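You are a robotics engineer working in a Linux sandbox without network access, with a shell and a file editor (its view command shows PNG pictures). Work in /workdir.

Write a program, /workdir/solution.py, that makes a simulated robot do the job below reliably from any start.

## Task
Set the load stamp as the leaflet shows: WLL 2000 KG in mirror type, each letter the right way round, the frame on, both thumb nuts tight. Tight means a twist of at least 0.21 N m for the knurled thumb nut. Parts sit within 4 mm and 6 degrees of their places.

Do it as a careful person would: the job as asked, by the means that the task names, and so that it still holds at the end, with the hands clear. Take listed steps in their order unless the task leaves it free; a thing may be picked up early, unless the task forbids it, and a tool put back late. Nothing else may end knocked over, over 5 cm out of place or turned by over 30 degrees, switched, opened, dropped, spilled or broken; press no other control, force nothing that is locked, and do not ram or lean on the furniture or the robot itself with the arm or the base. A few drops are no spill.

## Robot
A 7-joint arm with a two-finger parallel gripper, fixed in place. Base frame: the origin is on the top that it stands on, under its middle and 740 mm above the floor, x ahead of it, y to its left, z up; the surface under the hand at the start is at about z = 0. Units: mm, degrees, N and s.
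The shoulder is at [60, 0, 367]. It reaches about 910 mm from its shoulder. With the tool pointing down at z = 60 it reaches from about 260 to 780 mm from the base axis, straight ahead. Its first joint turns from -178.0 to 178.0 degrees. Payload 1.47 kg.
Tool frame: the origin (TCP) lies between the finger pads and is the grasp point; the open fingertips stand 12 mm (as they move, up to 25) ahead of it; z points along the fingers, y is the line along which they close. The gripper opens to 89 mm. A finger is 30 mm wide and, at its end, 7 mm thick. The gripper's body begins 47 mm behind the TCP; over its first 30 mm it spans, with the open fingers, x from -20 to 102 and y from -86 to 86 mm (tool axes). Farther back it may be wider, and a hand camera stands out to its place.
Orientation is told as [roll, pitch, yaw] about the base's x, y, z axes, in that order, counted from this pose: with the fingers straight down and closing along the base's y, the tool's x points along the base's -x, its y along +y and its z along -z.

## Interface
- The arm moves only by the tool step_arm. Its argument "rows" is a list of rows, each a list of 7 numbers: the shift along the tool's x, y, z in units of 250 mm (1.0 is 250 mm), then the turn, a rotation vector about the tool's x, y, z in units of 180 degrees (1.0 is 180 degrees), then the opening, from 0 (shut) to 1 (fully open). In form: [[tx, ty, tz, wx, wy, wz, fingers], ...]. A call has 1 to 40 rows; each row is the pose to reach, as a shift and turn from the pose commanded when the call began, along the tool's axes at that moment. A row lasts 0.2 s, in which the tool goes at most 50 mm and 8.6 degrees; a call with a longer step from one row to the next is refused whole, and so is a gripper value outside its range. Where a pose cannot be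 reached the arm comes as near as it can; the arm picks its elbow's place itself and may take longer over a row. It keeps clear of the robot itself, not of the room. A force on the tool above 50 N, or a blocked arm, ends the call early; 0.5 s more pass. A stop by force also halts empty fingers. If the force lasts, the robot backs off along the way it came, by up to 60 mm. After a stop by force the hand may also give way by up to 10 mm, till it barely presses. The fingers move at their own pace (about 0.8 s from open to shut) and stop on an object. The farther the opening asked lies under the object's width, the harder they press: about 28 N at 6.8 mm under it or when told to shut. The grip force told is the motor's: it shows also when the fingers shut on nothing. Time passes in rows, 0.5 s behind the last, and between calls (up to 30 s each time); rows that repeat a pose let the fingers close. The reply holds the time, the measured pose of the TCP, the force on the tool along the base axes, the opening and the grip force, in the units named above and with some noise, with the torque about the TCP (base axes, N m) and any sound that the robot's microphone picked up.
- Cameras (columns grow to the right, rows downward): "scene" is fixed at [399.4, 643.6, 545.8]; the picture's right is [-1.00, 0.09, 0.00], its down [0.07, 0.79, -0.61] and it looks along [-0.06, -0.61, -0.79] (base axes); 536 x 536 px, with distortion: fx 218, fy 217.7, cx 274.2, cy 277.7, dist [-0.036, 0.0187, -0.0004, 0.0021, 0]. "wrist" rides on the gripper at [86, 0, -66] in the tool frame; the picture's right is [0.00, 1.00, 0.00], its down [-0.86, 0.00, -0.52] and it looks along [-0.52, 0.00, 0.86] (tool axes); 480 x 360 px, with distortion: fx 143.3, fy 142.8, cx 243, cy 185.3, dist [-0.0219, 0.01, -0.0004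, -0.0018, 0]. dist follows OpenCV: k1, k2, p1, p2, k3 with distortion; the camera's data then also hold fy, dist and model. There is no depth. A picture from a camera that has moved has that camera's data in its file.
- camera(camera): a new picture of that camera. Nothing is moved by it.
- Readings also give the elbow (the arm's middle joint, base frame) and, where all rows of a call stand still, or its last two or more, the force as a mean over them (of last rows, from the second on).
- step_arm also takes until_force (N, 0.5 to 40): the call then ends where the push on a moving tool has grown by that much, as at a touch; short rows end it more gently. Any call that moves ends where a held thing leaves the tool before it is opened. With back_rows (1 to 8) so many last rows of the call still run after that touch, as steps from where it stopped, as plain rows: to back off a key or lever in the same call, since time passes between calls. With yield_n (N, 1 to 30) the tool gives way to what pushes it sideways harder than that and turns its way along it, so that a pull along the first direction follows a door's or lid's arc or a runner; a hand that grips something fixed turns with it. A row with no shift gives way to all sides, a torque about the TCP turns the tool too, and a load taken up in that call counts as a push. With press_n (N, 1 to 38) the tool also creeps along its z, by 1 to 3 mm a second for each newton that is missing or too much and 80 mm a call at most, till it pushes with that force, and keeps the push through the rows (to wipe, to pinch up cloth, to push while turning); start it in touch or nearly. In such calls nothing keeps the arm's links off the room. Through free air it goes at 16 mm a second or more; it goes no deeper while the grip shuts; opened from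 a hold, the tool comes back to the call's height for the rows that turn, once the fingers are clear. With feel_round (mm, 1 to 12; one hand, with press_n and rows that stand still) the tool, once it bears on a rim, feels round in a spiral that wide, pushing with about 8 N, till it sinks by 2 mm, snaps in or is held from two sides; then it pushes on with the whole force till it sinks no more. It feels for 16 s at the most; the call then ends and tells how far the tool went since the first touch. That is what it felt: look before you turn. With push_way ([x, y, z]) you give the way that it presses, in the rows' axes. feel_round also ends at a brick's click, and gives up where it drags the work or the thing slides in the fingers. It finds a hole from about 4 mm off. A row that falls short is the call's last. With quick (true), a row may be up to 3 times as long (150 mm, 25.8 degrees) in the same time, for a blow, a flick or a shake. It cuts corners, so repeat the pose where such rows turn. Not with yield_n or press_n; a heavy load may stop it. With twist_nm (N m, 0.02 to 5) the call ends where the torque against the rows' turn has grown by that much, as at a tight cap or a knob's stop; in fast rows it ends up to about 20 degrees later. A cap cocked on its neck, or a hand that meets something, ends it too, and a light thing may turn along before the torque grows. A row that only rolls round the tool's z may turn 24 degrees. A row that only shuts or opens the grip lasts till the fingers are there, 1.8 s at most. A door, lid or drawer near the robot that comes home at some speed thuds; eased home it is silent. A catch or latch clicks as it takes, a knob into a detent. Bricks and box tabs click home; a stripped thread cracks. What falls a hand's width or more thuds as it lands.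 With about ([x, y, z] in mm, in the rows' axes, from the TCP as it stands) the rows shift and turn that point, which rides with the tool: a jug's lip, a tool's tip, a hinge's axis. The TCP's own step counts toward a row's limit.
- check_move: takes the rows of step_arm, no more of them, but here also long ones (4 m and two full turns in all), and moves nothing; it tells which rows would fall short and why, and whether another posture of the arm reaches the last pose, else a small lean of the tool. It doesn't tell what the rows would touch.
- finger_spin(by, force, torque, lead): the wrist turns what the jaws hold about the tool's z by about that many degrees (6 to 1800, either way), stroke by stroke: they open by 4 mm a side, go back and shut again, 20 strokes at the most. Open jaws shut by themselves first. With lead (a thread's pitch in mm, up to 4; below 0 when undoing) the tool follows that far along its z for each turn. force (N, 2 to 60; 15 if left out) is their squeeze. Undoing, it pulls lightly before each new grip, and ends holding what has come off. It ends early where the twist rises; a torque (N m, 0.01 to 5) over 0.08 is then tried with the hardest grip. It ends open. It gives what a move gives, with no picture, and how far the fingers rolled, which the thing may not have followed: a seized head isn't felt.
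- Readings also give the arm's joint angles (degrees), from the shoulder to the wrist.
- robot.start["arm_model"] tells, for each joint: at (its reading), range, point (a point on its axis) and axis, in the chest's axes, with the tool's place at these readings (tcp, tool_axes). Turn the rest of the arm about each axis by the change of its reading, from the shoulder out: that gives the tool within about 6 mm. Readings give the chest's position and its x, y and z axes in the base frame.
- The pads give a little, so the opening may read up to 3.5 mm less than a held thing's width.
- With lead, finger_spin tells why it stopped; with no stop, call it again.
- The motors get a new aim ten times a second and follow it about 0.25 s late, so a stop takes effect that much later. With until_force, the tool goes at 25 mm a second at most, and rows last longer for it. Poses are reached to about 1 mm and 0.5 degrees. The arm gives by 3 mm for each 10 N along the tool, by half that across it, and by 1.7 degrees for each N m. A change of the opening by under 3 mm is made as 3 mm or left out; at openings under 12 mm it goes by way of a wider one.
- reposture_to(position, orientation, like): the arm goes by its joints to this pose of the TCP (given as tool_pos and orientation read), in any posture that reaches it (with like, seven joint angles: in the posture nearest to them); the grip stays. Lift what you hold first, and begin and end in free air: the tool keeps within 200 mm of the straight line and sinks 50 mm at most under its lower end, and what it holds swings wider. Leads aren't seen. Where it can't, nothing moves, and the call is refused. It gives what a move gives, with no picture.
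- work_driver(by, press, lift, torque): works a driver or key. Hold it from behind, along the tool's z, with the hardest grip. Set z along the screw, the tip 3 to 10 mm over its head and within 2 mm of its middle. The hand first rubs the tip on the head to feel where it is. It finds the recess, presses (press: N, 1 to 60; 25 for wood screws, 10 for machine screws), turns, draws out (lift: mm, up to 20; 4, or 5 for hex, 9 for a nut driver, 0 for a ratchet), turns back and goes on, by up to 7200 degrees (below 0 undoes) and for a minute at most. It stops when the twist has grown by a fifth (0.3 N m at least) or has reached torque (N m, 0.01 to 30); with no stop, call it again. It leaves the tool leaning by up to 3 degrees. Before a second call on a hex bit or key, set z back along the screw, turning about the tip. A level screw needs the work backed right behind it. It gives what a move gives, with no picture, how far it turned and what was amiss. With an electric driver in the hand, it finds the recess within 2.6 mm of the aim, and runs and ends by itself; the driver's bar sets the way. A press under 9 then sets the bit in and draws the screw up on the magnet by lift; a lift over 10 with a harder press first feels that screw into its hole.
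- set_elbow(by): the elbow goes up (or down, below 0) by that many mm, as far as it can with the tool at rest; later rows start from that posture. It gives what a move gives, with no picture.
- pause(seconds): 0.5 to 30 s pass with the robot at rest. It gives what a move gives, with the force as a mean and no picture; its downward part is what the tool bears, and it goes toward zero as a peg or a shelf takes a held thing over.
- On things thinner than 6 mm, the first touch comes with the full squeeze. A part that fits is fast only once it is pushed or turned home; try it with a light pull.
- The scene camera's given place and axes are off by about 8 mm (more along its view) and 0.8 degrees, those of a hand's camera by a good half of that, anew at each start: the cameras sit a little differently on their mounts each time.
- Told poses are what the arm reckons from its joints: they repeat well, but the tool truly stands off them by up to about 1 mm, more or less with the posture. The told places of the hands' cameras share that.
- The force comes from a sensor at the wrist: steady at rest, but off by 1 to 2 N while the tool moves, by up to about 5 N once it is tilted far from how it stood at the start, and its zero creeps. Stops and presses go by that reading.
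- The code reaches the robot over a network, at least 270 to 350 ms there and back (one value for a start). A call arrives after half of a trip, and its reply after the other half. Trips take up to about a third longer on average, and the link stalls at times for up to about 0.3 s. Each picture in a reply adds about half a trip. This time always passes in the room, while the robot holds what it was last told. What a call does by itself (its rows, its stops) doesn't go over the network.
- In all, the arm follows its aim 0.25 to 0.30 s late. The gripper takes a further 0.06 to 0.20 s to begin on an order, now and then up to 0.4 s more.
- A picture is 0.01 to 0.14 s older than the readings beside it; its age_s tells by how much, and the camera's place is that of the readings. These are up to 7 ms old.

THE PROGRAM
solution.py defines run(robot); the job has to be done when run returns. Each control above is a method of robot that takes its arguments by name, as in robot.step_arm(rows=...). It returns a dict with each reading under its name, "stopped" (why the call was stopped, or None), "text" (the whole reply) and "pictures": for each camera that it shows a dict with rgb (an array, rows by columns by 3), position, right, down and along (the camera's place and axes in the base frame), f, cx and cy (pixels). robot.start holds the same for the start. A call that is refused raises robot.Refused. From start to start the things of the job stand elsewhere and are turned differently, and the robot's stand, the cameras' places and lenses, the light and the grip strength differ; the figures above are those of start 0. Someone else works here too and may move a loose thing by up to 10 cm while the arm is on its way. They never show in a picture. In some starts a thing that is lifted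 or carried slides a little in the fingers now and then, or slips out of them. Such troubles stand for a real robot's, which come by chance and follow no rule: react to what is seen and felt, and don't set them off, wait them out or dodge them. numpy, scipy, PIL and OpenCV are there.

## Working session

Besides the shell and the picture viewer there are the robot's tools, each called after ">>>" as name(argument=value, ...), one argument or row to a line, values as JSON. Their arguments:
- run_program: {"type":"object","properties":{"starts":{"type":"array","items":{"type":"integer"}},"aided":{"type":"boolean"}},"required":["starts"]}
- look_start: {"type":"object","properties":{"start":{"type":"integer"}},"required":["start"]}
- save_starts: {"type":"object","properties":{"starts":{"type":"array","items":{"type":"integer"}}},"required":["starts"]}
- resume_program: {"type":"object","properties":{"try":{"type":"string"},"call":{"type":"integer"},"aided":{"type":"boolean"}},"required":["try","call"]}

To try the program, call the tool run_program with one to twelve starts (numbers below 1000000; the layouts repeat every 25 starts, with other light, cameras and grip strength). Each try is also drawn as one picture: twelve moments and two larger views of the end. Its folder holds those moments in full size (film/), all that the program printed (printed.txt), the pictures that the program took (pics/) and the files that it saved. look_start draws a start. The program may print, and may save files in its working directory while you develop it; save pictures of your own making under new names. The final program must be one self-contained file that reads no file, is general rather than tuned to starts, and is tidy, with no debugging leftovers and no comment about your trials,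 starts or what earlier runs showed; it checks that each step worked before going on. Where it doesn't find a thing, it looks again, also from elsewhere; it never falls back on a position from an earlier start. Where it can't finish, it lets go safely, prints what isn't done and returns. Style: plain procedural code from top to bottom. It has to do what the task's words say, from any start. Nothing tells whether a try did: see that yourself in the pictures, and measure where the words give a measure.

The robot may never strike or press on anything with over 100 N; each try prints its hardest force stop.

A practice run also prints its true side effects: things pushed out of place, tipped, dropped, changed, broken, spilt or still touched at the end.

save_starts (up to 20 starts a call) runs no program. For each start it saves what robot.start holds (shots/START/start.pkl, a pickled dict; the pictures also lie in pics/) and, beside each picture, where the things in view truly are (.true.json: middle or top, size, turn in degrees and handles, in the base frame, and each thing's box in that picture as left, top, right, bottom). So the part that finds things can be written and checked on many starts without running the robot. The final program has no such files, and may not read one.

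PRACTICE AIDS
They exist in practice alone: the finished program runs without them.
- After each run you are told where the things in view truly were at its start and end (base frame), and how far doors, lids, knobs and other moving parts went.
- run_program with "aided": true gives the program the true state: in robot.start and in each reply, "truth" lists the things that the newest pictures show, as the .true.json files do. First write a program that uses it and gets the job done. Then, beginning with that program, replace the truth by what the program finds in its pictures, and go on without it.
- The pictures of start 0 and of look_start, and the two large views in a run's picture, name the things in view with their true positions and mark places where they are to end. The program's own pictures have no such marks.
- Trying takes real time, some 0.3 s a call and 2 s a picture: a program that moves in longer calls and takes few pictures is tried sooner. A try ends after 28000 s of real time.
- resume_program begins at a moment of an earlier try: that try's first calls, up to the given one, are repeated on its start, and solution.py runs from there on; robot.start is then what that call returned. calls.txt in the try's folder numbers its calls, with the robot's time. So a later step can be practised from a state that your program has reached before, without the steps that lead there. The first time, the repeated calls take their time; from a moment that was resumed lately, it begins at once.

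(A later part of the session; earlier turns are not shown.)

```bash
cd /workdir && cat src/30_look.py src/40_large.py src/45_edges.py src/50_small.py
```

```text
# ---------------------------------------------------------------- taking pictures

def view_of(shot):
    """A picture with its lens and the camera's pose as the robot tells it."""
    told = shift(shot["position"])
    told[:3, :3] = Rotation.from_matrix(np.transpose([shot["right"], shot["down"], shot["along"]])).as_matrix()
    lens = np.array([shot["f"], shot["fy"], shot["cx"], shot["cy"], *shot["dist"]])
    return SimpleNamespace(told=told, lens=lens, rgb=np.asarray(shot["rgb"], np.float32))


def eye_of(view):
    return at(view.told @ world.mount)


def project(view, points):
    """The pixels of the points, and which of them lie in the picture and clear of the hand."""
    camera = view.told @ world.mount
    x, y, z = np.moveaxis((points - at(camera)) @ camera[:3, :3], -1, 0)
    fx, fy, cx, cy, k1, k2, p1, p2, k3 = view.lens
    x, y = x / np.maximum(z, 1), y / np.maximum(z, 1)
    r = np.minimum(x * x + y * y, 6)
    bend = 1 + r * (k1 + r * (k2 + r * k3))
    u = cx + fx * (x * bend + 2 * p1 * x * y + p2 * (r + 2 * x * x))
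    v = cy + fy * (y * bend + 2 * p2 * x * y + p1 * (r + 2 * y * y))
    seen = (z > 1) & (u > 3) & (u < view.rgb.shape[1] - 4) & (v > 3)
    return np.stack([u, v], -1), seen & ((y < 0.07) | ((y < 0.45) & (abs(x) < view.gap)))


def sample(image, pixels):
    grid = np.float32(pixels).reshape(-1, pixels.shape[-2], 2)
    values = cv2.remap(image, grid, None, cv2.INTER_LINEAR, borderMode=cv2.BORDER_REPLICATE)
    return values.reshape(pixels.shape[:-1] + image.shape[2:])


def snap():
    view = view_of(arm.robot.camera(camera="wrist")["pictures"]["wrist"])
    view.gap = (arm.reply["opening"] / 2 - 3) / 135
    return view


def look(point, eye, yaws=range(0, 360, 30)):
    """A list with a picture of the point from the eye, or from as near to it as the hand can get, if it can."""
    point, eye, others = np.array(point, float), np.array(eye, float), obstacles([arm.held])
    if hidden(point, eye, tall_boxes()):
        return []
    across = unit(np.cross(eye - arm.points[0], Z))
    poses, costs = [], []
    for far, lean, yaw in itertools.product((1, 1.25, 1.6), (0, 20, 40, -20), yaws):
        camera = turn(across, lean) @ turn(Z, yaw) @ DOWN @ world.lens_in_hand
        camera[:3, 3] = point + far * (eye - point)
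        x, y, z = apply(inv(camera), [point])[0]
        if abs(x) < 1.1 * z and -0.95 * z < y < -0.1 * z:
            poses.append(camera @ inv(world.lens_in_hand))
            costs.append(6 * (far - 1) + abs(lean) / 30 + (x / z) ** 2 + 4 * (y / z + 0.5) ** 2)
    poses, costs = np.reshape(poses, (-1, 4, 4)), np.array(costs)
    clear = clearance(moved(poses, load_boxes()), others) > 10
    joints, awkward = postures(poses[clear], others)
    costs = costs[clear] + awkward + length(joints - arm.joints) / 150
    for best in np.argsort(costs)[:3]:
        if costs[best] < np.inf and try_travel(poses[clear][best], joints[best]):
            return [snap()]
    return []


def look_down(place, spots, height, **how):
    """Pictures from a height above the table, straight down on spots that are given in the place's frame."""
    points = apply(place, [(x, y, 0) for x, y in spots])
    return [view for point in points for view in look(point, [*point[:2], height], **how)]


def look_round(point, wanted=3):
    """Close pictures of a point from several sides."""
    outward, views = np.degrees(np.arctan2(*(point - arm.points[0])[1::-1])), []
    for angle, out, up in ((60, 60, 115), (180, 60, 115), (300, 60, 115), (135, 115, 130), (225, 115, 130),
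                           (0, 60, 115), (90, 100, 150), (270, 100, 150), (180, 140, 160), (0, 120, 150)):
        if len(views) < wanted:
            views += look(point, point + at(turn(Z, outward + angle) @ shift(out, 0, up)))
    return views

# ---------------------------------------------------------------- finding the large things

# Colours as log(green / red) and log(blue / red), counted from the colour of the table.
COLOURS = {"wood": (0, 0), "grey": (0.12, 0.37), "green": (0.56, 0.55), "red": (-0.38, -0.34), "paper": (0.12, 0.22)}
TOP_COLOUR = {"frame": "green", "holder": "grey", "board": "grey"}

# What each large thing shows from above: patches (colour, weight, x0, x1, y0, y1), later ones on top.
PATCHES = {
    "frame": [("green", -1, -165, 165, -40, 40), ("green", 1.5, -146, 146, -23, 23), ("green", -1, -90, 90, -12, 12)],
    "holder": [("grey", -1, -165, 165, -45, 45), ("grey", 1, -149, 149, -27, 27), ("red", 6, -8, 8, 60, 122)],
    "stamp": [("green", -1, -165, 165, -40, 40), ("green", 1.5, -146, 146, -23, 23), ("green", -1, -90, 90, -12, 12),
              ("red", 6, -8, 8, 60, 122)],
    "board": [("grey", -1, -103, 103, -138, 130), ("grey", 0.4, -85, 85, -120, 111)],
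    "leaflet": [("paper", -1, -235, 235, -121, -76), ("paper", 1, -210, 210, -96, -70)],
}


def chroma(rgb):
    logs = np.log(rgb + 4)
    return logs[..., 1:] - logs[..., :1]


def mosaic(views, middle, half, cell, cue=lambda rgb: rgb):
    """The views, or a cue in them, laid onto a level plane: its points, their values and which were seen."""
    ticks = np.arange(-half, half + cell / 2, cell, dtype=float)
    points = middle + np.dstack([*np.meshgrid(ticks, ticks), np.zeros((len(ticks),) * 2)])
    total, weights = 0, 1e-12
    for view in views:
        pixels, seen = project(view, points)
        blocked = np.uint8(hidden(points[::4, ::4], eye_of(view), tall_boxes()))
        seen &= cv2.resize(cv2.dilate(blocked, None), seen.shape) == 0
        weight = seen * (abs(unit(points - eye_of(view))[..., 2]) ** 3 * 300 / eye_of(view)[2]) ** 3
        total, weights = total + np.atleast_3d(sample(cue(view.rgb), pixels)) * weight[..., None], weights + weight
    return points, np.float32(total / weights[..., None]), weights > 1e-3


def likeness(rgb, colour):
    """How nearly each pixel has the colour, from 0 (like the table or unlike) to 1."""
    tint, wanted = chroma(rgb) - world.wood, np.array(COLOURS[colour])
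    part = np.clip(tint @ wanted / (wanted @ wanted), 0, 1.5)
    return np.clip(2 * part - 0.5, 0, 1) * np.clip(2 - length(tint - part[..., None] * wanted) / 0.09, 0, 1)


def match_patches(kind, views, around, half, height, yaws=range(0, 360, 3), cell=4):
    """The pose at which the thing's patches fit the views best, and the share of a perfect fit."""
    points, rgb, seen = mosaic(views, np.array([*around[:2], height]), half + 260, cell)
    maps = {colour: np.float32(likeness(rgb, colour) * seen) for colour, *_ in PATCHES[kind]}
    ticks = np.arange(-260, 261, cell)
    best = (-np.inf, None)
    for yaw in yaws:
        x, y = np.moveaxis(np.dstack(np.meshgrid(ticks, ticks)) @ turn(Z, yaw)[:2, :2], -1, 0)
        kernels = {colour: np.zeros(x.shape, np.float32) for colour in maps}
        for colour, weight, x0, x1, y0, y1 in PATCHES[kind]:
            kernels[colour][(x > x0) & (x < x1) & (y > y0) & (y < y1)] = weight
        fit = sum(cv2.matchTemplate(maps[colour], kernels[colour], cv2.TM_CCORR) for colour in maps)
        share = fit.max() / sum(kernel.clip(0).sum() for kernel in kernels.values())
        if share > best[0]:
            place = points[tuple(np.add(np.unravel_index(fit.argmax(), fit.shape), len(ticks) // 2))]
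            best = (share, flat(*place[:2], yaw))
    return best[1], best[0]


# ---------------------------------------------------------------- fitting edges

# The outlines of the raised letters, as they look on the blocks.
GLYPHS = {
    "W": [[(-11.2, 9.1), (-5.2, -9), (-4.2, -9), (0, 2.6), (4.2, -9), (5.2, -9), (11.2, 9.1), (8, 9.1), (4.7, -0.8),
           (1.2, 9.1), (-1.2, 9.1), (-4.7, -0.8), (-8, 9.1)]],
    "L": [[(6.1, 9.2), (2, 9.2), (2, -5.5), (-6.1, -5.5), (-6.1, -9.1), (6.1, -9.1)]],
    "2": [[(6.4, 7.2), (0.6, 9.2), (-3.6, 7.6), (-5.7, 3.9), (-5.2, 0.9), (-0.7, -5.3), (-7, -5.3), (-7, -9.1),
           (7.2, -9.1), (0.8, -1.4), (-1.4, 2.3), (-0.9, 4.4), (1.6, 5.4), (6.4, 2.7)]],
    "0": [[(0, 9.2), (-3.8, 8), (-6.5, 4.9), (-7.7, 0), (-6.5, -4.9), (-3.8, -8), (0, -9.2), (3.8, -8), (6.5, -4.9),
           (7.7, 0), (6.5, 4.9), (3.8, 8)],
          [(0, 5.4), (2.3, 4), (3, 0), (2.3, -4), (0, -5.4), (-2.3, -4), (-3, 0), (-2.3, 4)]],
    "KG": [[(14.2, 9), (10.9, 9), (10.9, 2.8), (5.9, 9), (1.8, 9), (8.2, 0.3), (0.3, -9), (4.6, -9), (10.9, -2.1),
            (10.9, -9), (14.2, -9)],
           [(-8.8, 9.2), (-13.9, 7.5), (-13.9, 3.9), (-8.9, 5.6), (-5.6, 4.8), (-3.4, 2.2), (-3.4, -2.4), (-6.2, -5.2),
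            (-10.8, -5.3), (-10.8, -2.8), (-8, -2.8), (-8, 0.5), (-14.2, 0.5), (-14.2, -7.4), (-8.2, -9.2), (-3.8, -7.9),
            (-1.2, -5), (0.1, 0), (-1.2, 4.9), (-3.8, 7.8)]],
    "4": [[(-6, 9.3), (-6, 0), (-8.4, 0), (-8.4, -3.6), (-6, -3.6), (-6, -9.3), (-1.1, -9.3), (-1.1, -3.6), (8.3, -3.6),
           (8.3, -1.6), (-3.4, 9.3)], [(-1.1, 2.6), (1.4, 0), (-1.1, 0)]],
    "T": [[(-9.2, 9.3), (-9.2, 5.6), (-2.2, 5.6), (-2.2, -9.2), (2.2, -9.2), (2.2, 5.6), (9.2, 5.6), (9.2, 9.3)]],
}


def oblong(half_x, half_y, z):
    return [(-half_x, -half_y, z), (half_x, -half_y, z), (half_x, half_y, z), (-half_x, half_y, z), (-half_x, -half_y, z)]


def circle(x, radius, z):
    return [(x + radius * np.cos(a), radius * np.sin(a), z) for a in np.linspace(0, 2 * np.pi, 17)]


def dotted(lines, spacing):
    """Evenly spread points along the lines, and for each the stretch of line that it stands for."""
    points, ways = [], []
    for line in lines:
        for a, b in zip(np.array(line[:-1], float), np.array(line[1:], float)):
            count = max(1, round(length(b - a) / spacing))
            points += [a + (b - a) * (k + 0.5) / count for k in range(count)]
            ways += [(b - a) / count] * count
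    return np.array(points), np.array(ways)


@functools.lru_cache(None)
def outline(kind):
    """The edges of a thing. Those round a coloured top face run anticlockwise."""
    if kind == "frame":
        window = oblong(89.75, FRAME_WIDTH / 2 - RAIL, FRAME_THICK)[::-1]
        holes = [circle(x, 4.45, FRAME_THICK)[::-1] for x in (-STUD_AT, STUD_AT)]
        return dotted([oblong(146, FRAME_WIDTH / 2, FRAME_THICK), window, *holes], 5)
    if kind == "holder":
        return dotted([oblong(149.2, 27, HOLDER_TOP)], 5)
    if kind == "board":
        return dotted([[(-85, 105, BOARD_TOP), (-85, -120, BOARD_TOP), (85, -120, BOARD_TOP), (85, 105, BOARD_TOP)]], 6)
    if kind == "nut":
        return dotted([circle(0, 14, NUT_HEIGHT), circle(0, 4, NUT_HEIGHT), circle(0, 14, 0)], 3)
    w, top = WIDTH[kind] / 2, min(top_of(kind), BODY_TOP)
    side = np.array([(-FLANGE / 2, 0), (FLANGE / 2, 0), (FLANGE / 2, FLANGE_TOP), (BODY / 2, FLANGE_TOP), (BODY / 2, top),
                     (-BODY / 2, top), (-BODY / 2, FLANGE_TOP), (-FLANGE / 2, FLANGE_TOP), (-FLANGE / 2, 0)])
    lines = [[(x, y, z) for y, z in side] for x in (-w, w)] + [[(-w, y, z), (w, y, z)] for y, z in side[:-1]]
    lines += [[(x, -BODY / 2, FLANGE_TOP), (x, BODY / 2, FLANGE_TOP)] for x in (-w, w)]
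    letters = [[(x, y, FACE) for x, y in [*ring, ring[0]]] for ring in GLYPHS.get(kind, [])]
    return dotted(lines + letters, 3)


@functools.lru_cache(None)
def solid(kind):
    """The boxes by which a block or nut hides its own edges."""
    if kind not in WIDTH:
        return shape(kind)
    w, top = WIDTH[kind] / 2, min(top_of(kind), BODY_TOP)
    return spans((-w, w, -BODY / 2, BODY / 2, 0, top), (-w, w, -FLANGE / 2, FLANGE / 2, 0, FLANGE_TOP))


def find_edges(view, thing, reach, others):
    """Seeks the thing's edges within reach pixels: which were found, their pixels and their normals."""
    points, ways = outline(thing["kind"])
    points, ways = apply(thing["pose"], points), unit(ways) @ thing["pose"][:3, :3].T
    colour, sight = TOP_COLOUR.get(thing["kind"]), eye_of(view) - points
    pixels, seen = project(view, points)
    own = others if colour else joined(others, moved(thing["pose"], solid(thing["kind"])))
    seen &= ~hidden(points, eye_of(view), own) & (length(sight) < 400) & (unit(sight)[:, 2] > 0.4)
    if colour and reach < 4:
        seen &= (np.cross(ways, thing["pose"][:3, 2]) * unit(sight)).sum(1) < 0.15 * (thing["kind"] == "frame")
    if not seen.any():
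        return np.zeros(0, int), pixels[:0], pixels[:0]
    which, pixels = np.flatnonzero(seen), pixels[seen]
    along = unit(project(view, points[seen] + 0.2 * ways[seen])[0] - pixels)
    normals, steps = along[:, ::-1] * [1, -1], np.arange(-reach - 3, reach + 3.1, 0.25)
    across = pixels[:, None] + steps[:, None] * normals[:, None]
    profile = np.mean([sample(view.rgb, across + k * along[:, None]) for k in (-1, 0, 1)], 0)
    if colour and reach >= 4:
        cue = likeness(profile, colour) if colour == "green" else chroma(profile) @ unit(np.array(COLOURS[colour]))
        slope = 4 * gaussian_filter1d(cue, 4, axis=1, order=1)
    else:
        slope = 4 * gaussian_filter1d(profile, 3, axis=1, order=1) / (gaussian_filter1d(profile, 12, axis=1) + 10)
        slope = length(slope - 0.6 * slope.mean(2, keepdims=True))
    peaks = (slope >= np.roll(slope, 1, 1)) & (slope > np.roll(slope, -1, 1)) & (abs(steps) <= reach)
    best, rows = (slope * peaks * np.exp(-0.5 * (steps / reach) ** 2)).argmax(1), np.arange(len(which))
    before, top, after = (slope[rows, best + k] for k in (-1, 0, 1))
    offset = steps[best] + 0.125 * (before - after) / np.minimum(before - 2 * top + after, -1e-9)
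    good = peaks[rows, best] & (top > 0.025)
    return which[good], (pixels + offset[:, None] * normals)[good], normals[good]


def nudged(pose, change, axes):
    """The pose, shifted along and turned about the given axes through its own origin."""
    pivot = shift(at(pose)) @ axes
    return pivot @ shift(change[:3]) @ turn(change[3:], 1) @ inv(pivot) @ pose


def fit_edges(things, views, reaches, give=(9, 9, 0, 0, 0, 5), axes=np.eye(4), calibrate=False):
    """Moves the things, and the camera's mount if asked, onto their edges; tells how many edges agree."""
    models = [outline(thing["kind"])[0] for thing in things]
    gives = np.array([*[give] * len(things), np.multiply([8, 8, 12, 1, 1, 1], calibrate)], float)
    for reach in reaches:
        others, poses, mount = obstacles(things, 0), [thing["pose"] for thing in things], world.mount
        found = [(view, k, *find_edges(view, thing, reach, others)) for view in views for k, thing in enumerate(things)]

        def misses(amounts):
            changes = np.zeros(gives.shape)
            changes[gives > 0] = amounts * gives[gives > 0]
            world.mount = mount @ nudged(np.eye(4), changes[-1], np.eye(4))
            for thing, pose, change in zip(things, poses, changes):
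                thing["pose"] = nudged(pose, change, axes)
            points = [apply(thing["pose"], model) for thing, model in zip(things, models)]
            return np.hstack([*[((project(view, points[k][which])[0] - pixels) * normals).sum(1)
                                for view, k, which, pixels, normals in found], 0.5 * amounts])

        free = int((gives > 0).sum())
        result = least_squares(misses, np.zeros(free), loss="cauchy", f_scale=max(0.35, reach / 6), max_nfev=15)
        left = misses(result.x)[:-free]
    return int((abs(left) < 0.7).sum())


# ---------------------------------------------------------------- finding blocks and nuts

PATCH, PATCH_CELL = 75, 0.75


def goldness(rgb):
    """How far each pixel has the colour of a block's foot or letter, from 0 to 1."""
    smooth = cv2.GaussianBlur(rgb, (0, 0), 0.9)
    tint, light = chroma(smooth) - world.wood, smooth[..., 0] / np.median(rgb[:rgb.shape[0] // 2, :, 0])
    gold = np.clip((tint @ [1, -0.38] - 0.04) / 0.05, 0, 1) * np.clip(1.5 - tint[..., 1] / 0.1, 0, 1)
    return np.float32(gold * np.clip(3 * light - 0.6, 0, 1))


def darkness(rgb):
    green = cv2.GaussianBlur(rgb[..., 1], (0, 0), 0.9)
    return np.float32(np.clip(2.5 * np.log((cv2.medianBlur(np.uint8(green), 51) + 4.0) / (green + 4)) - 0.5, 0, 1))


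def likely_spots(views, middle, half, cell=2):
    """Places that may hold a block or a nut: (strength, 'block' or 'nut', point)."""
    def cues(rgb):
        return np.float32(np.dstack([goldness(rgb), darkness(rgb), likeness(rgb, "grey")]))

    points, maps, seen = mosaic(views, np.array([*middle[:2], 14]), half, cell, cues)
    gold, dark, grey = np.moveaxis(cv2.GaussianBlur(maps * seen[..., None], (0, 0), 8 / cell), -1, 0)
    ticks = np.arange(-24, 25, cell)
    radius = np.hypot(*np.meshgrid(ticks, ticks))
    ring, rim = (radius > 5) & (radius < 13), (radius > 17) & (radius < 24)
    nut = cv2.filter2D(maps[..., 2], -1, ring / ring.sum() - 1.5 * rim / rim.sum()) - 2 * gold
    block = np.minimum(gold * 4, 1) * np.minimum(0.3 + dark * 4, 1) + gold / 2
    spots = []
    for sort, strength, mass in (("block", block, gold * (dark + gold)), ("nut", 2 * nut - 1, nut.clip(0.5) - 0.5)):
        peaks = (strength == cv2.dilate(np.float32(strength), np.ones((11, 11)))) & (strength > 0.1) & seen
        for value, point in zip(strength[peaks], points[peaks]):
            for _ in range(3):
                near = length(points - point) < 22
                point = np.average(points[near], 0, mass[near] + 1e-9)
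            spots.append((float(value), sort, point))
    return sorted(spots, key=lambda spot: -spot[0])


@functools.lru_cache(None)
def gold_faces(kind):
    """Points on a block's foot and letter, and their normals times the area that each stands for."""
    half, points, normals = np.array([WIDTH[kind], FLANGE, FLANGE_TOP]) / 2, [], []
    for axis, sign in itertools.product(range(3), (-1, 1)):
        counts = np.where(np.arange(3) == axis, 1, np.round(half / 2.2)).astype(int)
        ticks = [[sign] if k == axis else (np.arange(n) + 0.5) / n * 2 - 1 for k, n in enumerate(counts)]
        face = [half * p + half * Z for p in itertools.product(*ticks)]
        points += face
        normals += [np.eye(3)[axis] * sign * 4 * half.prod() / half[axis] / len(face)] * len(face)
    for x, y in itertools.product(np.arange(-15, 15.1, 2.0), np.arange(-8, 8.1, 2.0)):
        if sum(cv2.pointPolygonTest(np.float32(ring), (x, y), False) > 0 for ring in GLYPHS.get(kind, [])) % 2:
            points.append((x, y, FACE))
            normals.append(4 * Z)
    return np.array(points), np.array(normals)


def clue_maps(view, middle):
    """The view laid flat round a point, as a stack of maps: edges in eight directions, then gold."""
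    _, maps, seen = mosaic([view], middle, PATCH, PATCH_CELL, lambda rgb: np.dstack([rgb, goldness(rgb)]))
    logs = np.log(cv2.GaussianBlur(maps[..., :3], (0, 0), 1.1) + 10)
    along_y, along_x = np.gradient(logs - 0.6 * logs.mean(2, keepdims=True), PATCH_CELL, axis=(0, 1))
    slopes = np.array([length(along_y * np.cos(a) - along_x * np.sin(a)) for a in np.arange(8) * np.pi / 8])
    slopes = slopes / (slopes.max(0) + 0.025)
    stack = np.concatenate([slopes - np.roll(slopes, 4, 0) - 0.2, 0.45 * (maps[None, ..., 3] - 0.3)])
    return np.float32(stack * cv2.erode(np.uint8(seen), np.ones((7, 7)))), eye_of(view), middle


def agreement(kind, poses, clues, shifts=np.zeros((1, 2))):
    """How well a block agrees with the views at each of the poses, moved by each of the level shifts."""
    (edges, ways), (faces, normals) = outline(kind), gold_faces(kind)
    model, total = np.vstack([edges, faces]), np.zeros((len(poses), len(shifts)))
    points = apply(poses, model)
    for stack, eye, middle in clues:
        own_eyes, size = apply(inv(poses), [eye]), stack.shape[1]
        scale = (eye[2] - middle[2]) / (eye[2] - points[..., 2:])
        flats = eye[:2] + (points[..., :2] - eye[:2]) * scale
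        ends = apply(poses, edges + ways)
        runs = eye[:2] + (ends[..., :2] - eye[:2]) * (eye[2] - middle[2]) / (eye[2] - ends[..., 2:]) - flats[:, :len(edges)]
        layers = np.round(np.arctan2(runs[..., 1], runs[..., 0]) / np.pi * 8) % 8
        layers = np.hstack([layers, np.full((len(poses), len(faces)), 8)])
        weights = np.hstack([length(runs), (unit(own_eyes - faces) * normals).sum(2)])
        which, k = np.nonzero((weights > 0.3) & ~hidden(np.broadcast_to(model, points.shape), own_eyes, solid(kind)))
        cells = np.clip((flats[which, k] - middle[:2] + PATCH) / PATCH_CELL, 0, size - 1) + layers[which, k, None] * [0, size]
        pixels = np.float32(cells[:, None]) + np.float32(scale[which, k, None] / PATCH_CELL) * np.float32(shifts)
        values = sample(stack.reshape(-1, size), pixels)
        total += np.float32((which == np.arange(len(poses))[:, None]) * weights[which, k]) @ values
    return total / len(clues)


def ground_at(point):
    """The height of the large thing, or the table, on which something at this point would rest."""
    ground = 0
    for thing in known("board", "holder", "rest", "frame"):
        poses, halves = moved(thing["pose"], shape(thing["kind"]))
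        under = (abs(apply(inv(poses), [point])[:, 0]) < halves)[:, :2].all(1) & (halves[:, :2].max(1) > 10)
        in_pocket = thing is world.holder and (abs(apply(inv(thing["pose"]), [point])[0, :2]) < (POCKET_END, 9)).all()
        ground = max([ground, POCKET_FLOOR] if in_pocket else [ground, *(at(poses)[:, 2] + halves[:, 2])[under]])
    return ground


def corners(kind):
    poses, halves = solid(kind)
    return (at(poses)[:, None] + halves[:, None] * list(itertools.product((-1, 1), repeat=3))).reshape(-1, 3)


def rested(kind, attitude, point, ground):
    """A block in this attitude with its middle over the point and its lowest corner on the ground."""
    middle = apply(attitude, [(0, 0, top_of(kind) / 2)])[0]
    return shift(point[:2] - middle[:2], ground - apply(attitude, corners(kind))[:, 2].min()) @ attitude


def lies(kind):
    """The attitudes in which a block rests on a level top: on its foot, its side, its front and its head."""
    slant = np.degrees(np.arctan2((FLANGE - BODY) / 2, min(top_of(kind), BODY_TOP) - FLANGE_TOP))
    return [np.eye(4), turn(Y, 90), turn(X, 90 + slant), turn(X, 180)]


def attitudes(kind, point):
    """The ways in which a block can rest near the point: (leans, turn before yaw, turn after yaw, ground)."""
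    grounds = {ground_at(point + 14 * way) for way in (0, X, -X, Y, -Y)}
    found = [(False, lie, np.eye(4), ground) for lie in lies(kind) for ground in grounds]
    for board in known("board"):
        offset = apply(inv(board["pose"]), [point])[0, :2]
        beyond = abs(offset) - (85, 120)
        for k in np.flatnonzero((abs(beyond) < 30) & (beyond[::-1] < 20)):
            found.append((True, np.eye(4), turn(np.cross(Z, board["pose"][:3, k] * np.sign(offset[k])), 21), 0))
    return found


def read_block(views, point, kinds=tuple(WIDTH)):
    """The block that the views show near the point, with its kind, its pose and how well it agrees."""
    clues, guesses, blocks = [clue_maps(view, point) for view in views], [], []
    ticks = np.arange(-14, 15, 2)
    shifts = np.array([s for s in itertools.product(ticks, ticks) if length(s) < 15.5])
    posts = np.array([shift(point + [*s, 0]) for s in shifts])[:, None], np.ones((1, 3))
    room = clearance(posts, obstacles(known(*LARGE), -9))
    shifts = shifts[room >= min(3, room.max())]
    for kind in kinds:
        for leans, lie, lean, ground in attitudes(kind, point):
            poses = np.array([rested(kind, lean @ turn(Z, yaw) @ lie, point, ground) for yaw in range(0, 360, 10)])
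            scores = agreement(kind, poses, clues, shifts)
            best, moved_by = np.unravel_index(scores.argmax(), scores.shape)
            guesses.append((scores.max(), kind, shift(shifts[moved_by], 0) @ poses[best], leans))
    guesses.sort(key=lambda guess: -guess[0])
    for (_, kind, pose, leans), half_turn in itertools.product(guesses[:8], (0, 180)):
        blocks.append(refined({"kind": kind, "pose": pose @ turn(Z, half_turn), "leans": leans}, views, clues))
    best = max(blocks, key=lambda block: block["score"])
    blocks.append(refined(dict(best, leans=True), views, clues))
    level = [block for block in blocks if not block["leans"]]
    tilted = [block for block in blocks if min(abs(lean_of(block["pose"]) - lean_of(lie)) for lie in lies(block["kind"])) > 6]
    return max(level + tilted or blocks, key=lambda block: block["score"])


def refined(block, views, clues):
    fit_edges([block], views, (3, 1.5), (5, 5, 3, 6, 6, 8) if block["leans"] else (5, 5, 0, 0, 0, 8))
    block["score"] = agreement(block["kind"], block["pose"][None], clues)[0, 0] * (0.93 if block["leans"] else 1)
    return block
```

```bash
cd /workdir && cat src/60_plan.py src/70_survey.py src/75_hands.py
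```

```text
# ---------------------------------------------------------------- planning grasps

def way_in(goal):
    """The poses by which the open hand comes to a grasp: above it, behind it, at it."""
    behind = goal @ shift(0, 0, -30)
    return np.array([shift(0, 0, 45) @ behind, behind, goal])


def way_up(thing, pose):
    """The poses through which a thing is lifted. The frame is levelled, and drawn out from under the robot's stand."""
    if thing is not world.frame:
        return shift(0, 0, 60) @ pose[None]
    low = flat(*at(pose)[:2], yaw_of(pose), max(52, at(pose)[2] + 25))
    outs = np.array([shift(at(turn(Z, way) @ shift(far, 0, 0))) @ low for far in range(0, 151, 15) for way in range(0, 360, 30)])
    room = [clearance(moved(shift(0, 0, up) @ outs, shape("frame")), tall_boxes(), enough) for up, enough in ((0, 10), (30, 25))]
    out = outs[np.argmax(sum(room))]
    return np.array([shift(0, 0, 20) @ pose, low, out, shift(0, 0, 30) @ out])


def hand_room(goals, width, opening, others):
    """How far the hand keeps from the other boxes on its way to each grasp, while it shuts and as it lifts."""
    wide, shut = joined(fingers(opening), palm(opening)), joined(fingers(width), palm(width))
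    stages = [*[(pose, wide) for pose in way_in(goals)], (goals @ shift(0, 0, -14), wide), (goals, shut),
              (shift(0, 0, 25) @ goals, shut), (shift(0, 0, 60) @ goals, shut)]
    room = np.full(len(goals), 12.0)
    for poses, boxes in stages:
        left = room > 0
        room[left] = np.minimum(room[left], clearance(moved(poses[left], boxes), others, 12.0))
    return room


def reach_for(goals, others):
    """For each grasp, the arm's posture there and its awkwardness (infinite if the way in is out of reach)."""
    joints, costs = postures(goals, others)
    for poses in (*way_in(goals)[:2], shift(0, 0, 60) @ goals) if len(goals) else ():
        near, good = solve_joints(poses, joints, 12)
        swing = abs(near - joints).max(1)
        costs = costs + np.where(good & (arm_room(near, others) > 8), (swing / 50) ** 2, np.inf)
    return joints, costs


def easiest(goals, costs=0):
    """Which of the tool poses the arm reaches most easily from where it is, and in what posture."""
    joints, awkward = reach_for(goals, obstacles([arm.held], 0))
    costs = costs + awkward + abs(joints - arm.joints).max(1) / 200
    if costs.min() == np.inf:
        raise Trouble("a place is out of reach")
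    return costs.argmin(), joints[costs.argmin()]


def best_grasps(thing, holds, width, costs, groups):
    """The best clear grasp of each group of holds, as dicts, the best first."""
    others, goals = obstacles([thing], 0), thing["pose"] @ holds
    openings = np.array([width + 15, width + 9])
    rooms = np.array([hand_room(goals, width, opening, others) for opening in openings])
    totals = costs + np.where(rooms > 1.5, 2 / rooms.clip(1.5, 6), np.inf) + [[0], [0.25]]
    costs, openings = totals.min(0), openings[totals.argmin(0)]
    order = np.argsort(costs)[:np.isfinite(costs).sum()]
    order = order[np.unique(groups[order], return_index=True)[1]]
    joints, awkward = reach_for(goals[order], others)
    grasps = [{"hold": holds[k], "width": width, "opening": openings[k], "joints": posture, "cost": costs[k] + extra}
              for k, posture, extra in zip(order, joints, awkward) if extra < np.inf]
    return sorted(grasps, key=lambda grasp: grasp["cost"])


def hold_from_above(side, low, tilt, width):
    """A hold across a thing's y, tilted about that line, with the lowest corner of the fingers at the height low."""
    corner = FINGER_WIDTH / 2 * np.sin(np.radians(abs(tilt)))
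    return shift(side, 0, low + corner) @ turn(Y, tilt) @ shift(0, 0, tip(width)) @ DOWN


def setting_grasp(block, place):
    """A grasp across a standing block's body from which it can be set down at the place, or None."""
    if lean_of(block["pose"]) > 4:
        return None
    options = list(itertools.product((0, 180), (-8, -4, 0, 4), (11, 14)))
    holds = np.array([shift(side, 0, low + tip(BODY)) @ turn(Z, flip) @ DOWN for flip, side, low in options])
    costs = reach_for(place @ holds, obstacles([block], 0))[1] + [abs(side) / 10 + low / 10 for _, side, low in options]
    return next(iter(best_grasps(block, holds, BODY, costs, np.array(options)[:, 0])), None)


@functools.lru_cache(None)
def any_holds(kind, part):
    """All holds on a block's sides, body, ends or flange: the holds, their width, their weakness and their groups."""
    w, top = WIDTH[kind] / 2, top_of(kind)
    closing, along_y, width, low, high = {
        "sides": (X, turn(Z, 90), 2 * w, (0, -11, 0), (0, 11, top - 1)),
        "body": (Y, np.eye(4), BODY, (-w, 0, FLANGE_TOP), (w, 0, top - 1)),
        "ends": (Z, turn(X, 90), top, (2 - w, -9, top / 2), (w - 2, 9, top / 2)),
        "flange": (Y, np.eye(4), FLANGE, (-w, 0, 0), (w, 0, FLANGE_TOP))}[part]
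    face = np.array(list(itertools.product(*[np.arange(a, b + 0.1, 2) for a, b in zip(low, high)])))
    turns = np.array([shift(np.add(low, high) / 2) @ turn(closing, angle) @ along_y @ turn(Z, flip)
                      for angle in range(0, 360, 10) for flip in (0, 180)])
    slides = np.array([shift(side, 0, deep - tip(width)) for side in range(-16, 17, 4) for deep in (-4, -2, 1, 4, 7, 10)])
    holds, groups = (turns[:, None] @ slides).reshape(-1, 4, 4), np.repeat(np.arange(len(turns)), len(slides))
    x, _, z = np.moveaxis(apply(inv(holds), face), -1, 0)
    area = 4.0 * ((abs(x) < 14) & (z < tip(width) - 1) & (z > tip(width) - 34)).sum(1)
    good = area >= 32
    if part == "body":
        good &= clearance(moved(holds, fingers(width)), tuple(boxes[1:] for boxes in shape(kind))) > 2.5
    return holds[good], width, 130 / area[good] + 0.5 * (part == "ends"), groups[good]


def askew(block, holds, width, weakness, groups, angle):
    """The same holds, turned about the upright: the fingers then take the block by two edges or turn it square."""
    middle, radians = shift(0, 0, top_of(block["kind"]) / 2), np.radians(abs(angle))
    return (middle @ turn(block["pose"][2, :3], angle) @ inv(middle) @ holds,
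            width * np.cos(radians) + FLANGE * np.sin(radians), weakness + radians, groups)


def free_spots(thing):
    """Bare places on the table within easy reach, the roomiest first and well apart."""
    ticks = np.arange(-640, 641, 20)
    points = np.array([(x, y, 0) for x, y in itertools.product(ticks + arm.points[0, 0], ticks)
                       if cv2.pointPolygonTest(world.table, (float(x), float(y)), False) > 0])
    far = length(points[:, :2] - arm.points[0, :2])
    posts = np.array([shift(point[:2], 20) for point in points])[:, None], np.array([[1, 1, 19]])
    room = clearance(posts, obstacles([thing], -500), 90.0)
    merit = room - abs(far - 460) / 4 - length(points - at(known("holder")[0]["pose"])) / 15
    spots = []
    for k in np.argsort(-merit):
        if room[k] > 35 and len(spots) < 6 and all(length(points[k] - spot) > 80 for spot in spots):
            spots.append(points[k])
    return spots


def place_for(thing, grasp, lie, spots):
    """Where the thing can be put down in this attitude from this grasp: (cost, pose, posture), or None."""
    others, hold = obstacles([thing], 0), grasp["hold"]
    places, costs = [], []
    for (rank, spot), yaw in itertools.product(enumerate(spots), range(0, 360, 30)):
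        places.append(rested(thing["kind"], turn(Z, yaw) @ lie, spot, 0))
        costs.append(0.15 * rank + 2 * (places[-1][:2, 2] @ unit(spot[:2] - arm.points[0, :2])) + 2 * length(lie[:2, 2]))
    places, costs = np.reshape(places, (-1, 4, 4)), np.array(costs)
    clear = np.flatnonzero(hand_room(places @ hold, grasp["width"], grasp["width"] + 12, others) > 1.5)
    joints, awkward = reach_for(places[clear] @ hold, others)
    costs = costs[clear] + awkward + abs(joints[:, 6] - grasp["joints"][6]) / 300
    return (costs.min(), places[clear][costs.argmin()], joints[costs.argmin()]) if np.isfinite(costs).any() else None


def nearest_lie(thing):
    """The way of resting on a level top that is nearest to the thing's attitude."""
    choices = [lie @ turn(Z, flip) for lie in lies(thing["kind"]) for flip in (0, 180)]
    return max(choices, key=lambda lie: lie[2, :3] @ thing["pose"][2, :3] - 1e-6 * length(rotvec(lie)))


def grasps_towards(block, lie, holds, width, weakness, groups):
    """The grasps among the holds that also keep the hand off the table once the block is in the given attitude."""
    ends = rested(block["kind"], lie, Z, 0) @ holds
    good = (lean_of(block["pose"] @ holds, -Z) < 76) & (lean_of(ends, -Z) < 76) & (abs(ends[:, 2, 1]) < 0.3)
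    good[good] = clearance(moved(ends[good], joined(fingers(width), palm(width + 12))), shape("table")) > 1.5
    return best_grasps(block, holds[good], width, (weakness + (lean_of(ends, -Z) / 50) ** 2)[good], groups[good])


def plan_shift(block):
    """A grasp and a place that bring a block nearer to standing free: (grasp, pose, posture), or None."""
    kind, spots = block["kind"], free_spots(block)
    square = [any_holds(kind, part) for part in ("sides", "body", "ends", "flange")]
    square = [holds for holds in square if abs((block["pose"] @ holds[0][0])[2, 1]) < 0.5]
    skew = [askew(block, *holds, angle) for holds in square for angle in (-40, -20, 20, 40)]
    stages = [([np.eye(4)], square), ([nearest_lie(block)], square), ([nearest_lie(block)], skew)]
    if lean_of(block["pose"]) > 140:
        stages.insert(0, ([lie @ turn(Z, flip) for lie in lies(kind)[1:3] for flip in (0, 180)], square))
    for targets, choices in stages:
        options = [(grasp, lie) for lie in targets for holds in choices for grasp in grasps_towards(block, lie, *holds)]
        plans = []
        for grasp, lie in sorted(options, key=lambda option: option[0]["cost"]):
            place = place_for(block, grasp, lie, spots)
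            plans += [(grasp["cost"] + place[0], grasp, *place[1:])] if place else []
            if len(plans) == 3:
                break
        if plans:
            return min(plans, key=lambda plan: plan[0])[1:]
    return None

# ---------------------------------------------------------------- taking stock

def find_holder_and_frame():
    """Looks from high above, first where the hand starts and then farther round, till both are seen."""
    around = shift(arm.points[0, :2], 0)
    around = around @ turn(Z, np.degrees(np.arctan2(*(at(arm.pose) - at(around))[1::-1])))
    views = []
    for angles in ((-40, 0, 40), (80, 120), (-80, -120)):
        for k, angle in enumerate(angles):
            views += look_down(around @ turn(Z, angle), [(330, 0), (560, 0)][::(-1) ** k], 430)
        middle = np.mean([eye_of(view) for view in views], 0) * [1, 1, 0]
        _, rgb, seen = mosaic(views, middle, 400, 8)
        tints = chroma(rgb)[seen]
        world.wood = np.median(tints[tints[:, 1] < np.median(tints[:, 1]) + 0.05], 0)
        holder, holder_share = match_patches("holder", views, middle, 100 + 70 * len(views), HOLDER_TOP)
        frame, frame_share = match_patches("frame", views, at(holder), 400, REST_TOP + FRAME_THICK, range(0, 180, 3))
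        if holder_share > 0.5 and frame_share > 0.35:
            world.holder = {"kind": "holder", "pose": holder}
            world.frame = {"kind": "frame", "pose": shift(0, 0, REST_TOP) @ frame}
            world.things += [world.holder, world.frame]
            return views
    raise Trouble("the holder and the frame are not to be seen")


def find_leaflet_and_boards(views):
    """Finds the leaflet beyond the holder's handle and a board beyond each of its ends."""
    holder = world.holder["pose"]
    yaw = round(yaw_of(holder))
    for spots in ([(-200, 90), (200, 90)], [(300, 0), (0, 150), (-300, 0)]):
        views = views + look_down(holder, spots, 390)
        leaflet, share = match_patches("leaflet", views, at(holder @ shift(0, 300, 0)), 160, 0, range(yaw - 30, yaw + 31, 2))
        if share > 0.5:
            break
    else:
        raise Trouble("the leaflet is not to be seen")
    world.things.append({"kind": "leaflet", "pose": leaflet})
    for end in (-300, 300):
        board, share = match_patches("board", views, at(holder @ shift(end, 0, 0)), 160, BOARD_TOP, range(yaw - 45, yaw + 46, 2))
        world.things += [{"kind": "board", "pose": board}] * bool(share > 0.45)


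def sweep(offset=0):
    """Pictures of the whole working area."""
    spots = [(x + offset, y - offset) for k, x in enumerate((-370, -125, 125, 370)) for y in (-190, -20, 150)[::(-1) ** k]]
    return look_down(world.holder["pose"], spots, 250)


def calibrate():
    """Measures the holder, the frame and the boards, and with them how the camera sits on the hand."""
    views, pair = [], [world.holder, world.frame]
    for thing, x, height, yaw in ((1, 70, 170, 90), (1, -70, 170, 270), (1, 0, 220, 180),
                                  (0, 0, 220, 0), (0, -70, 170, 90), (0, 70, 170, 270)):
        yaws = yaw_of(world.holder["pose"]) + yaw + np.array([-30, 0, 30])
        views += look_down(pair[thing]["pose"], [(x, 0)], height, yaws=yaws)
    fit_edges(pair, views, (14, 10, 6, 4, 2), calibrate=True)
    views += sweep()
    if fit_edges(pair, views, (2, 1.5), calibrate=True) < 300:
        raise Trouble("the edges of the holder and the frame do not agree between the pictures")
    fit_edges(known("board"), views, (8, 4, 2))
    world.things.append({"kind": "rest", "pose": shift(0, 0, -REST_TOP) @ world.frame["pose"]})
    return views


def middle_of(thing):
    return apply(thing["pose"], [(0, 0, top_of(thing["kind"]) / 2)])[0]


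def is_free(point, without, margin):
    """Whether a point lies clear of the known things, but for those of the given kinds."""
    return clearance((shift(point)[None], np.ones((1, 3))), obstacles(known(*without), -9))[0] > margin


def inspect(sort, point):
    """Looks closely at a spot; the block or nut that is there, if any, becomes known."""
    point = np.array([*point[:2], ground_at(point) + 12])
    views = look_round(point)
    if not views:
        return None
    if sort == "nut":
        spots = [spot for strength, found, spot in likely_spots(views, point, 44) if found == "nut" and strength > 0.4]
        point = min(spots, key=lambda spot: length(spot - point), default=point)
        thing = {"kind": "nut", "pose": shift(point[:2], ground_at(point))}
        thing["score"] = 3 * fit_edges([thing], views, (6, 3, 1.5), (8, 8, 0, 0, 0, 0)) / len(views)
    else:
        thing = read_block(views, point)
        if length((middle_of(thing) - point)[:2]) > 9:
            thing = max(thing, read_block(views, middle_of(thing)), key=lambda block: block["score"])
    if thing["score"] < (38 if thing["kind"] in ("blank", "nut") else 65) or not is_free(middle_of(thing), LARGE, 2):
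        return None
    world.things.append(thing)
    return thing


def loose(kind):
    """The known things of a kind that are not in their place yet; a lying block may be of any kind."""
    things = [thing for thing in known(kind) if not thing.get("set") and lean_of(thing["pose"]) < 45]
    lying = [block for block in known(*WIDTH) if lean_of(block["pose"]) >= 45 and kind in WIDTH]
    return sorted(things, key=lambda thing: -thing["score"]) or sorted(lying, key=lambda block: block["kind"] != kind)


def take_stock(views, middle, half, wanted=None):
    """Inspects the clear spots in the views that nothing explains, and faint ones till a wanted kind is found."""
    spots = likely_spots(views, middle, half)
    clear = [spot for spot in spots if spot[0] > (0.55 if spot[1] == "nut" else 0.22) and is_free(spot[2], ["board"], 1)]
    faint = [spot for spot in spots if wanted and (spot[1] == "nut") == (wanted == "nut")
             and not any(spot is other for other in clear) and is_free(spot[2], LARGE, 6)]
    faint = sorted(faint, key=lambda spot: length(spot[2] - world.last_seen) / 200 - spot[0])[:6]
    while clear or (faint and not loose(wanted)):
        clear.sort(key=lambda spot: length(spot[2] - at(arm.pose)))
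        _, sort, point = (clear or faint).pop(0)
        if is_free(point, LARGE, 3):
            inspect(sort, point)


def search(kind):
    """Looks for a missing thing: first round the place where something was lost, then everywhere."""
    near = [(-70, -70), (70, -70), (70, 70), (-70, 70)]
    grip(WIDE)
    take_stock(look_down(shift(world.last_seen[:2], 0), near, 230), world.last_seen, 200, kind)
    for offset in (0, 60):
        if not loose(kind):
            take_stock(sweep(offset), at(world.holder["pose"]), 600, kind)
    if not loose(kind):
        raise Trouble(f"no {kind} is to be found")


def survey():
    """Finds everything on the table."""
    world.mount, world.things, world.unseen = np.eye(4), [], 275
    move(shift(0, 0, max(0, 340 - at(arm.pose)[2])) @ arm.aim)
    find_leaflet_and_boards(find_holder_and_frame())
    world.unseen, world.last_seen = BOARD_TOP + FACE + 2.5, at(world.holder["pose"])
    take_stock(calibrate(), world.last_seen, 600)
    feet = [apply(thing["pose"], [(x, y, 0) for x in (-85, 85) for y in (-120, 120)]) for thing in known("board")]
    feet += [at(thing["pose"]) for thing in world.things] + [np.zeros(3)]
    world.table = cv2.convexHull(np.float32(np.vstack(feet)[:, :2]))

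# ---------------------------------------------------------------- picking up and putting down

def is_there(thing):
    """Whether a new picture shows the thing where it is believed to be."""
    view = snap()
    if thing["kind"] in WIDTH:
        shifts = np.array(list(itertools.product(range(-8, 9), repeat=2)))
        poses = np.array([thing["pose"], thing["pose"] @ turn(Z, 180)])
        scores, turned = agreement(thing["kind"], poses, [clue_maps(view, middle_of(thing))], shifts)
        near = length(shifts) < 3.5
        return (scores.max() > 0.3 * thing["score"] and near[scores.argmax()]
                and (scores.max() > turned[near].max() or thing["kind"] in SYMMETRIC or lean_of(thing["pose"]) > 45))
    pose, nut = thing["pose"], thing["kind"] == "nut"
    agreeing = fit_edges([thing], [view], (4, 2, 1.5), (5, 5, 0, 0, 0, 0 if nut else 3))
    return agreeing > (12 if nut else 50) and length(at(thing["pose"]) - at(pose)) < 3


def look_again(thing):
    """Replaces what is believed of a thing by what close pictures show in its place, if anything."""
    forget(thing)
    grip(WIDE)
    return thing is not world.frame and inspect("nut" if thing["kind"] == "nut" else "block", middle_of(thing))


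def confirm(thing):
    """Makes sure of a thing that is in doubt."""
    found = look_again(thing)
    same = found and found["kind"] == thing["kind"] and length(middle_of(found) - middle_of(thing)) < 3
    if not same or (thing["kind"] not in SYMMETRIC and length(rotvec(inv(found["pose"]) @ thing["pose"])) > 10):
        raise Trouble(f"the {thing['kind']} is not where it was")
    forget(found)
    world.things.append(thing)


def pick_up(thing, grasp, leeway=2.4):
    """Takes and lifts a thing, if it is still there and is as wide in the fingers as it should be."""
    for look_first in (True, False):
        above, behind, goal = way_in(thing["pose"] @ grasp["hold"])
        grip(grasp["opening"])
        travel(above, grasp["joints"])
        if not look_first or is_there(thing):
            break
        confirm(thing)
    above, behind, goal = way_in(thing["pose"] @ grasp["hold"])
    move(behind, until_force=8)
    if touch(goal, 6, 3, pace=5) > 3 or grip(0) < 9 or abs(arm.reply["opening"] - grasp["width"]) > leeway:
        grip(grasp["opening"])
        move(behind, above)
        forget(thing)
        arm.failed.append(grasp["joints"])
        raise Trouble(f"the fingers did not close on the {thing['kind']}")
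    arm.held, arm.hold, arm.width = thing, grasp["hold"], arm.reply["opening"]
    move(*(way_up(thing, thing["pose"]) @ arm.hold), pace=20, spin=5)


def height_over(place):
    return at(arm.held["pose"])[2] - at(place)[2]


def lower_onto(place, force=3, expected=14):
    """Lowers the held thing till it bears; tells how high over the place that is."""
    move(shift(0, 0, 20) @ place @ arm.hold, until_force=6)
    touch(shift(0, 0, -6) @ place @ arm.hold, force, expected)
    return height_over(place)


def feel_into(place, near, force, spiral):
    """Feels the held thing into its place if it bears higher than near; tells whether it is then that far down."""
    height = height_over(place)
    for _ in range(2):
        if height > near:
            move(arm.aim, rest=10, press_n=force, feel_round=spiral, push_way=(-arm.aim[2, :3]).tolist())
            height = height_over(place)
            swing_to(arm.pose, arm.joints)
    return abs(height) <= near


def release(place):
    arm.held["pose"], arm.held = place, None
    grip(arm.width + 12)


def put_down(place, joints):
    thing, way = arm.held, way_up(arm.held, place)[::-1] @ arm.hold
    travel(way[0], joints)
    move(*way)
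    lower_onto(place)
    release(place)
    move(*way_in(arm.aim)[1::-1])
    look_again(thing)


def either_way_round(place):
    """The place for the held frame, either end first, that the arm reaches more easily, and the posture for it."""
    places = np.array([place, place @ turn(Z, 180)])
    best, joints = easiest(places @ arm.hold)
    return places[best], joints


def put_aside():
    """Puts the held thing down as it is: the frame on its rest, anything else on a bare part of the table."""
    thing, grasp = arm.held, {"hold": arm.hold, "width": arm.width, "joints": arm.joints}
    if thing is world.frame:
        return put_down(*either_way_round(known("rest")[0]["pose"] @ shift(0, 0, REST_TOP)))
    plan = place_for(thing, grasp, nearest_lie(thing), free_spots(thing))
    if not plan:
        raise Trouble(f"there is no room to put the {thing['kind']} down")
    put_down(*plan[1:])


def rise(height):
    """Lifts the hand by up to this much, as far as there is room above it."""
    poses = np.array([shift(0, 0, up) @ arm.aim for up in np.linspace(0, np.clip(height, 0, 70), 8)])
    room = clearance(moved(poses, load_boxes()), tall_boxes(), 8.0)
    move(poses[np.cumprod(room >= room[0]).sum() - 1], pace=10)


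def let_go():
    """Frees the hand after a trouble: what it still holds is put down safely, and is to be looked for anew."""
    thing, arm.held = arm.held, None
    if thing:
        forget(thing)
    if thing and arm.reply["opening"] > 6 and grip(0) > 6:
        arm.held, arm.width = thing, arm.reply["opening"]
        rise(90 - at(thing["pose"])[2])
        put_aside()
    rise(120 - at(arm.pose)[2])


def shift_block(block):
    """Brings a block, or else a block that is in its way, to a free spot, standing if that can be done at once."""
    others = [other for other in known(*LINE) if not other.get("set") and length(at(other["pose"]) - at(block["pose"])) < 80]
    for thing in [block] + [other for other in others if other is not block]:
        plan = plan_shift(thing)
        if plan:
            pick_up(thing, plan[0], 20)
            put_down(*plan[1:])
            return True
    return False
```

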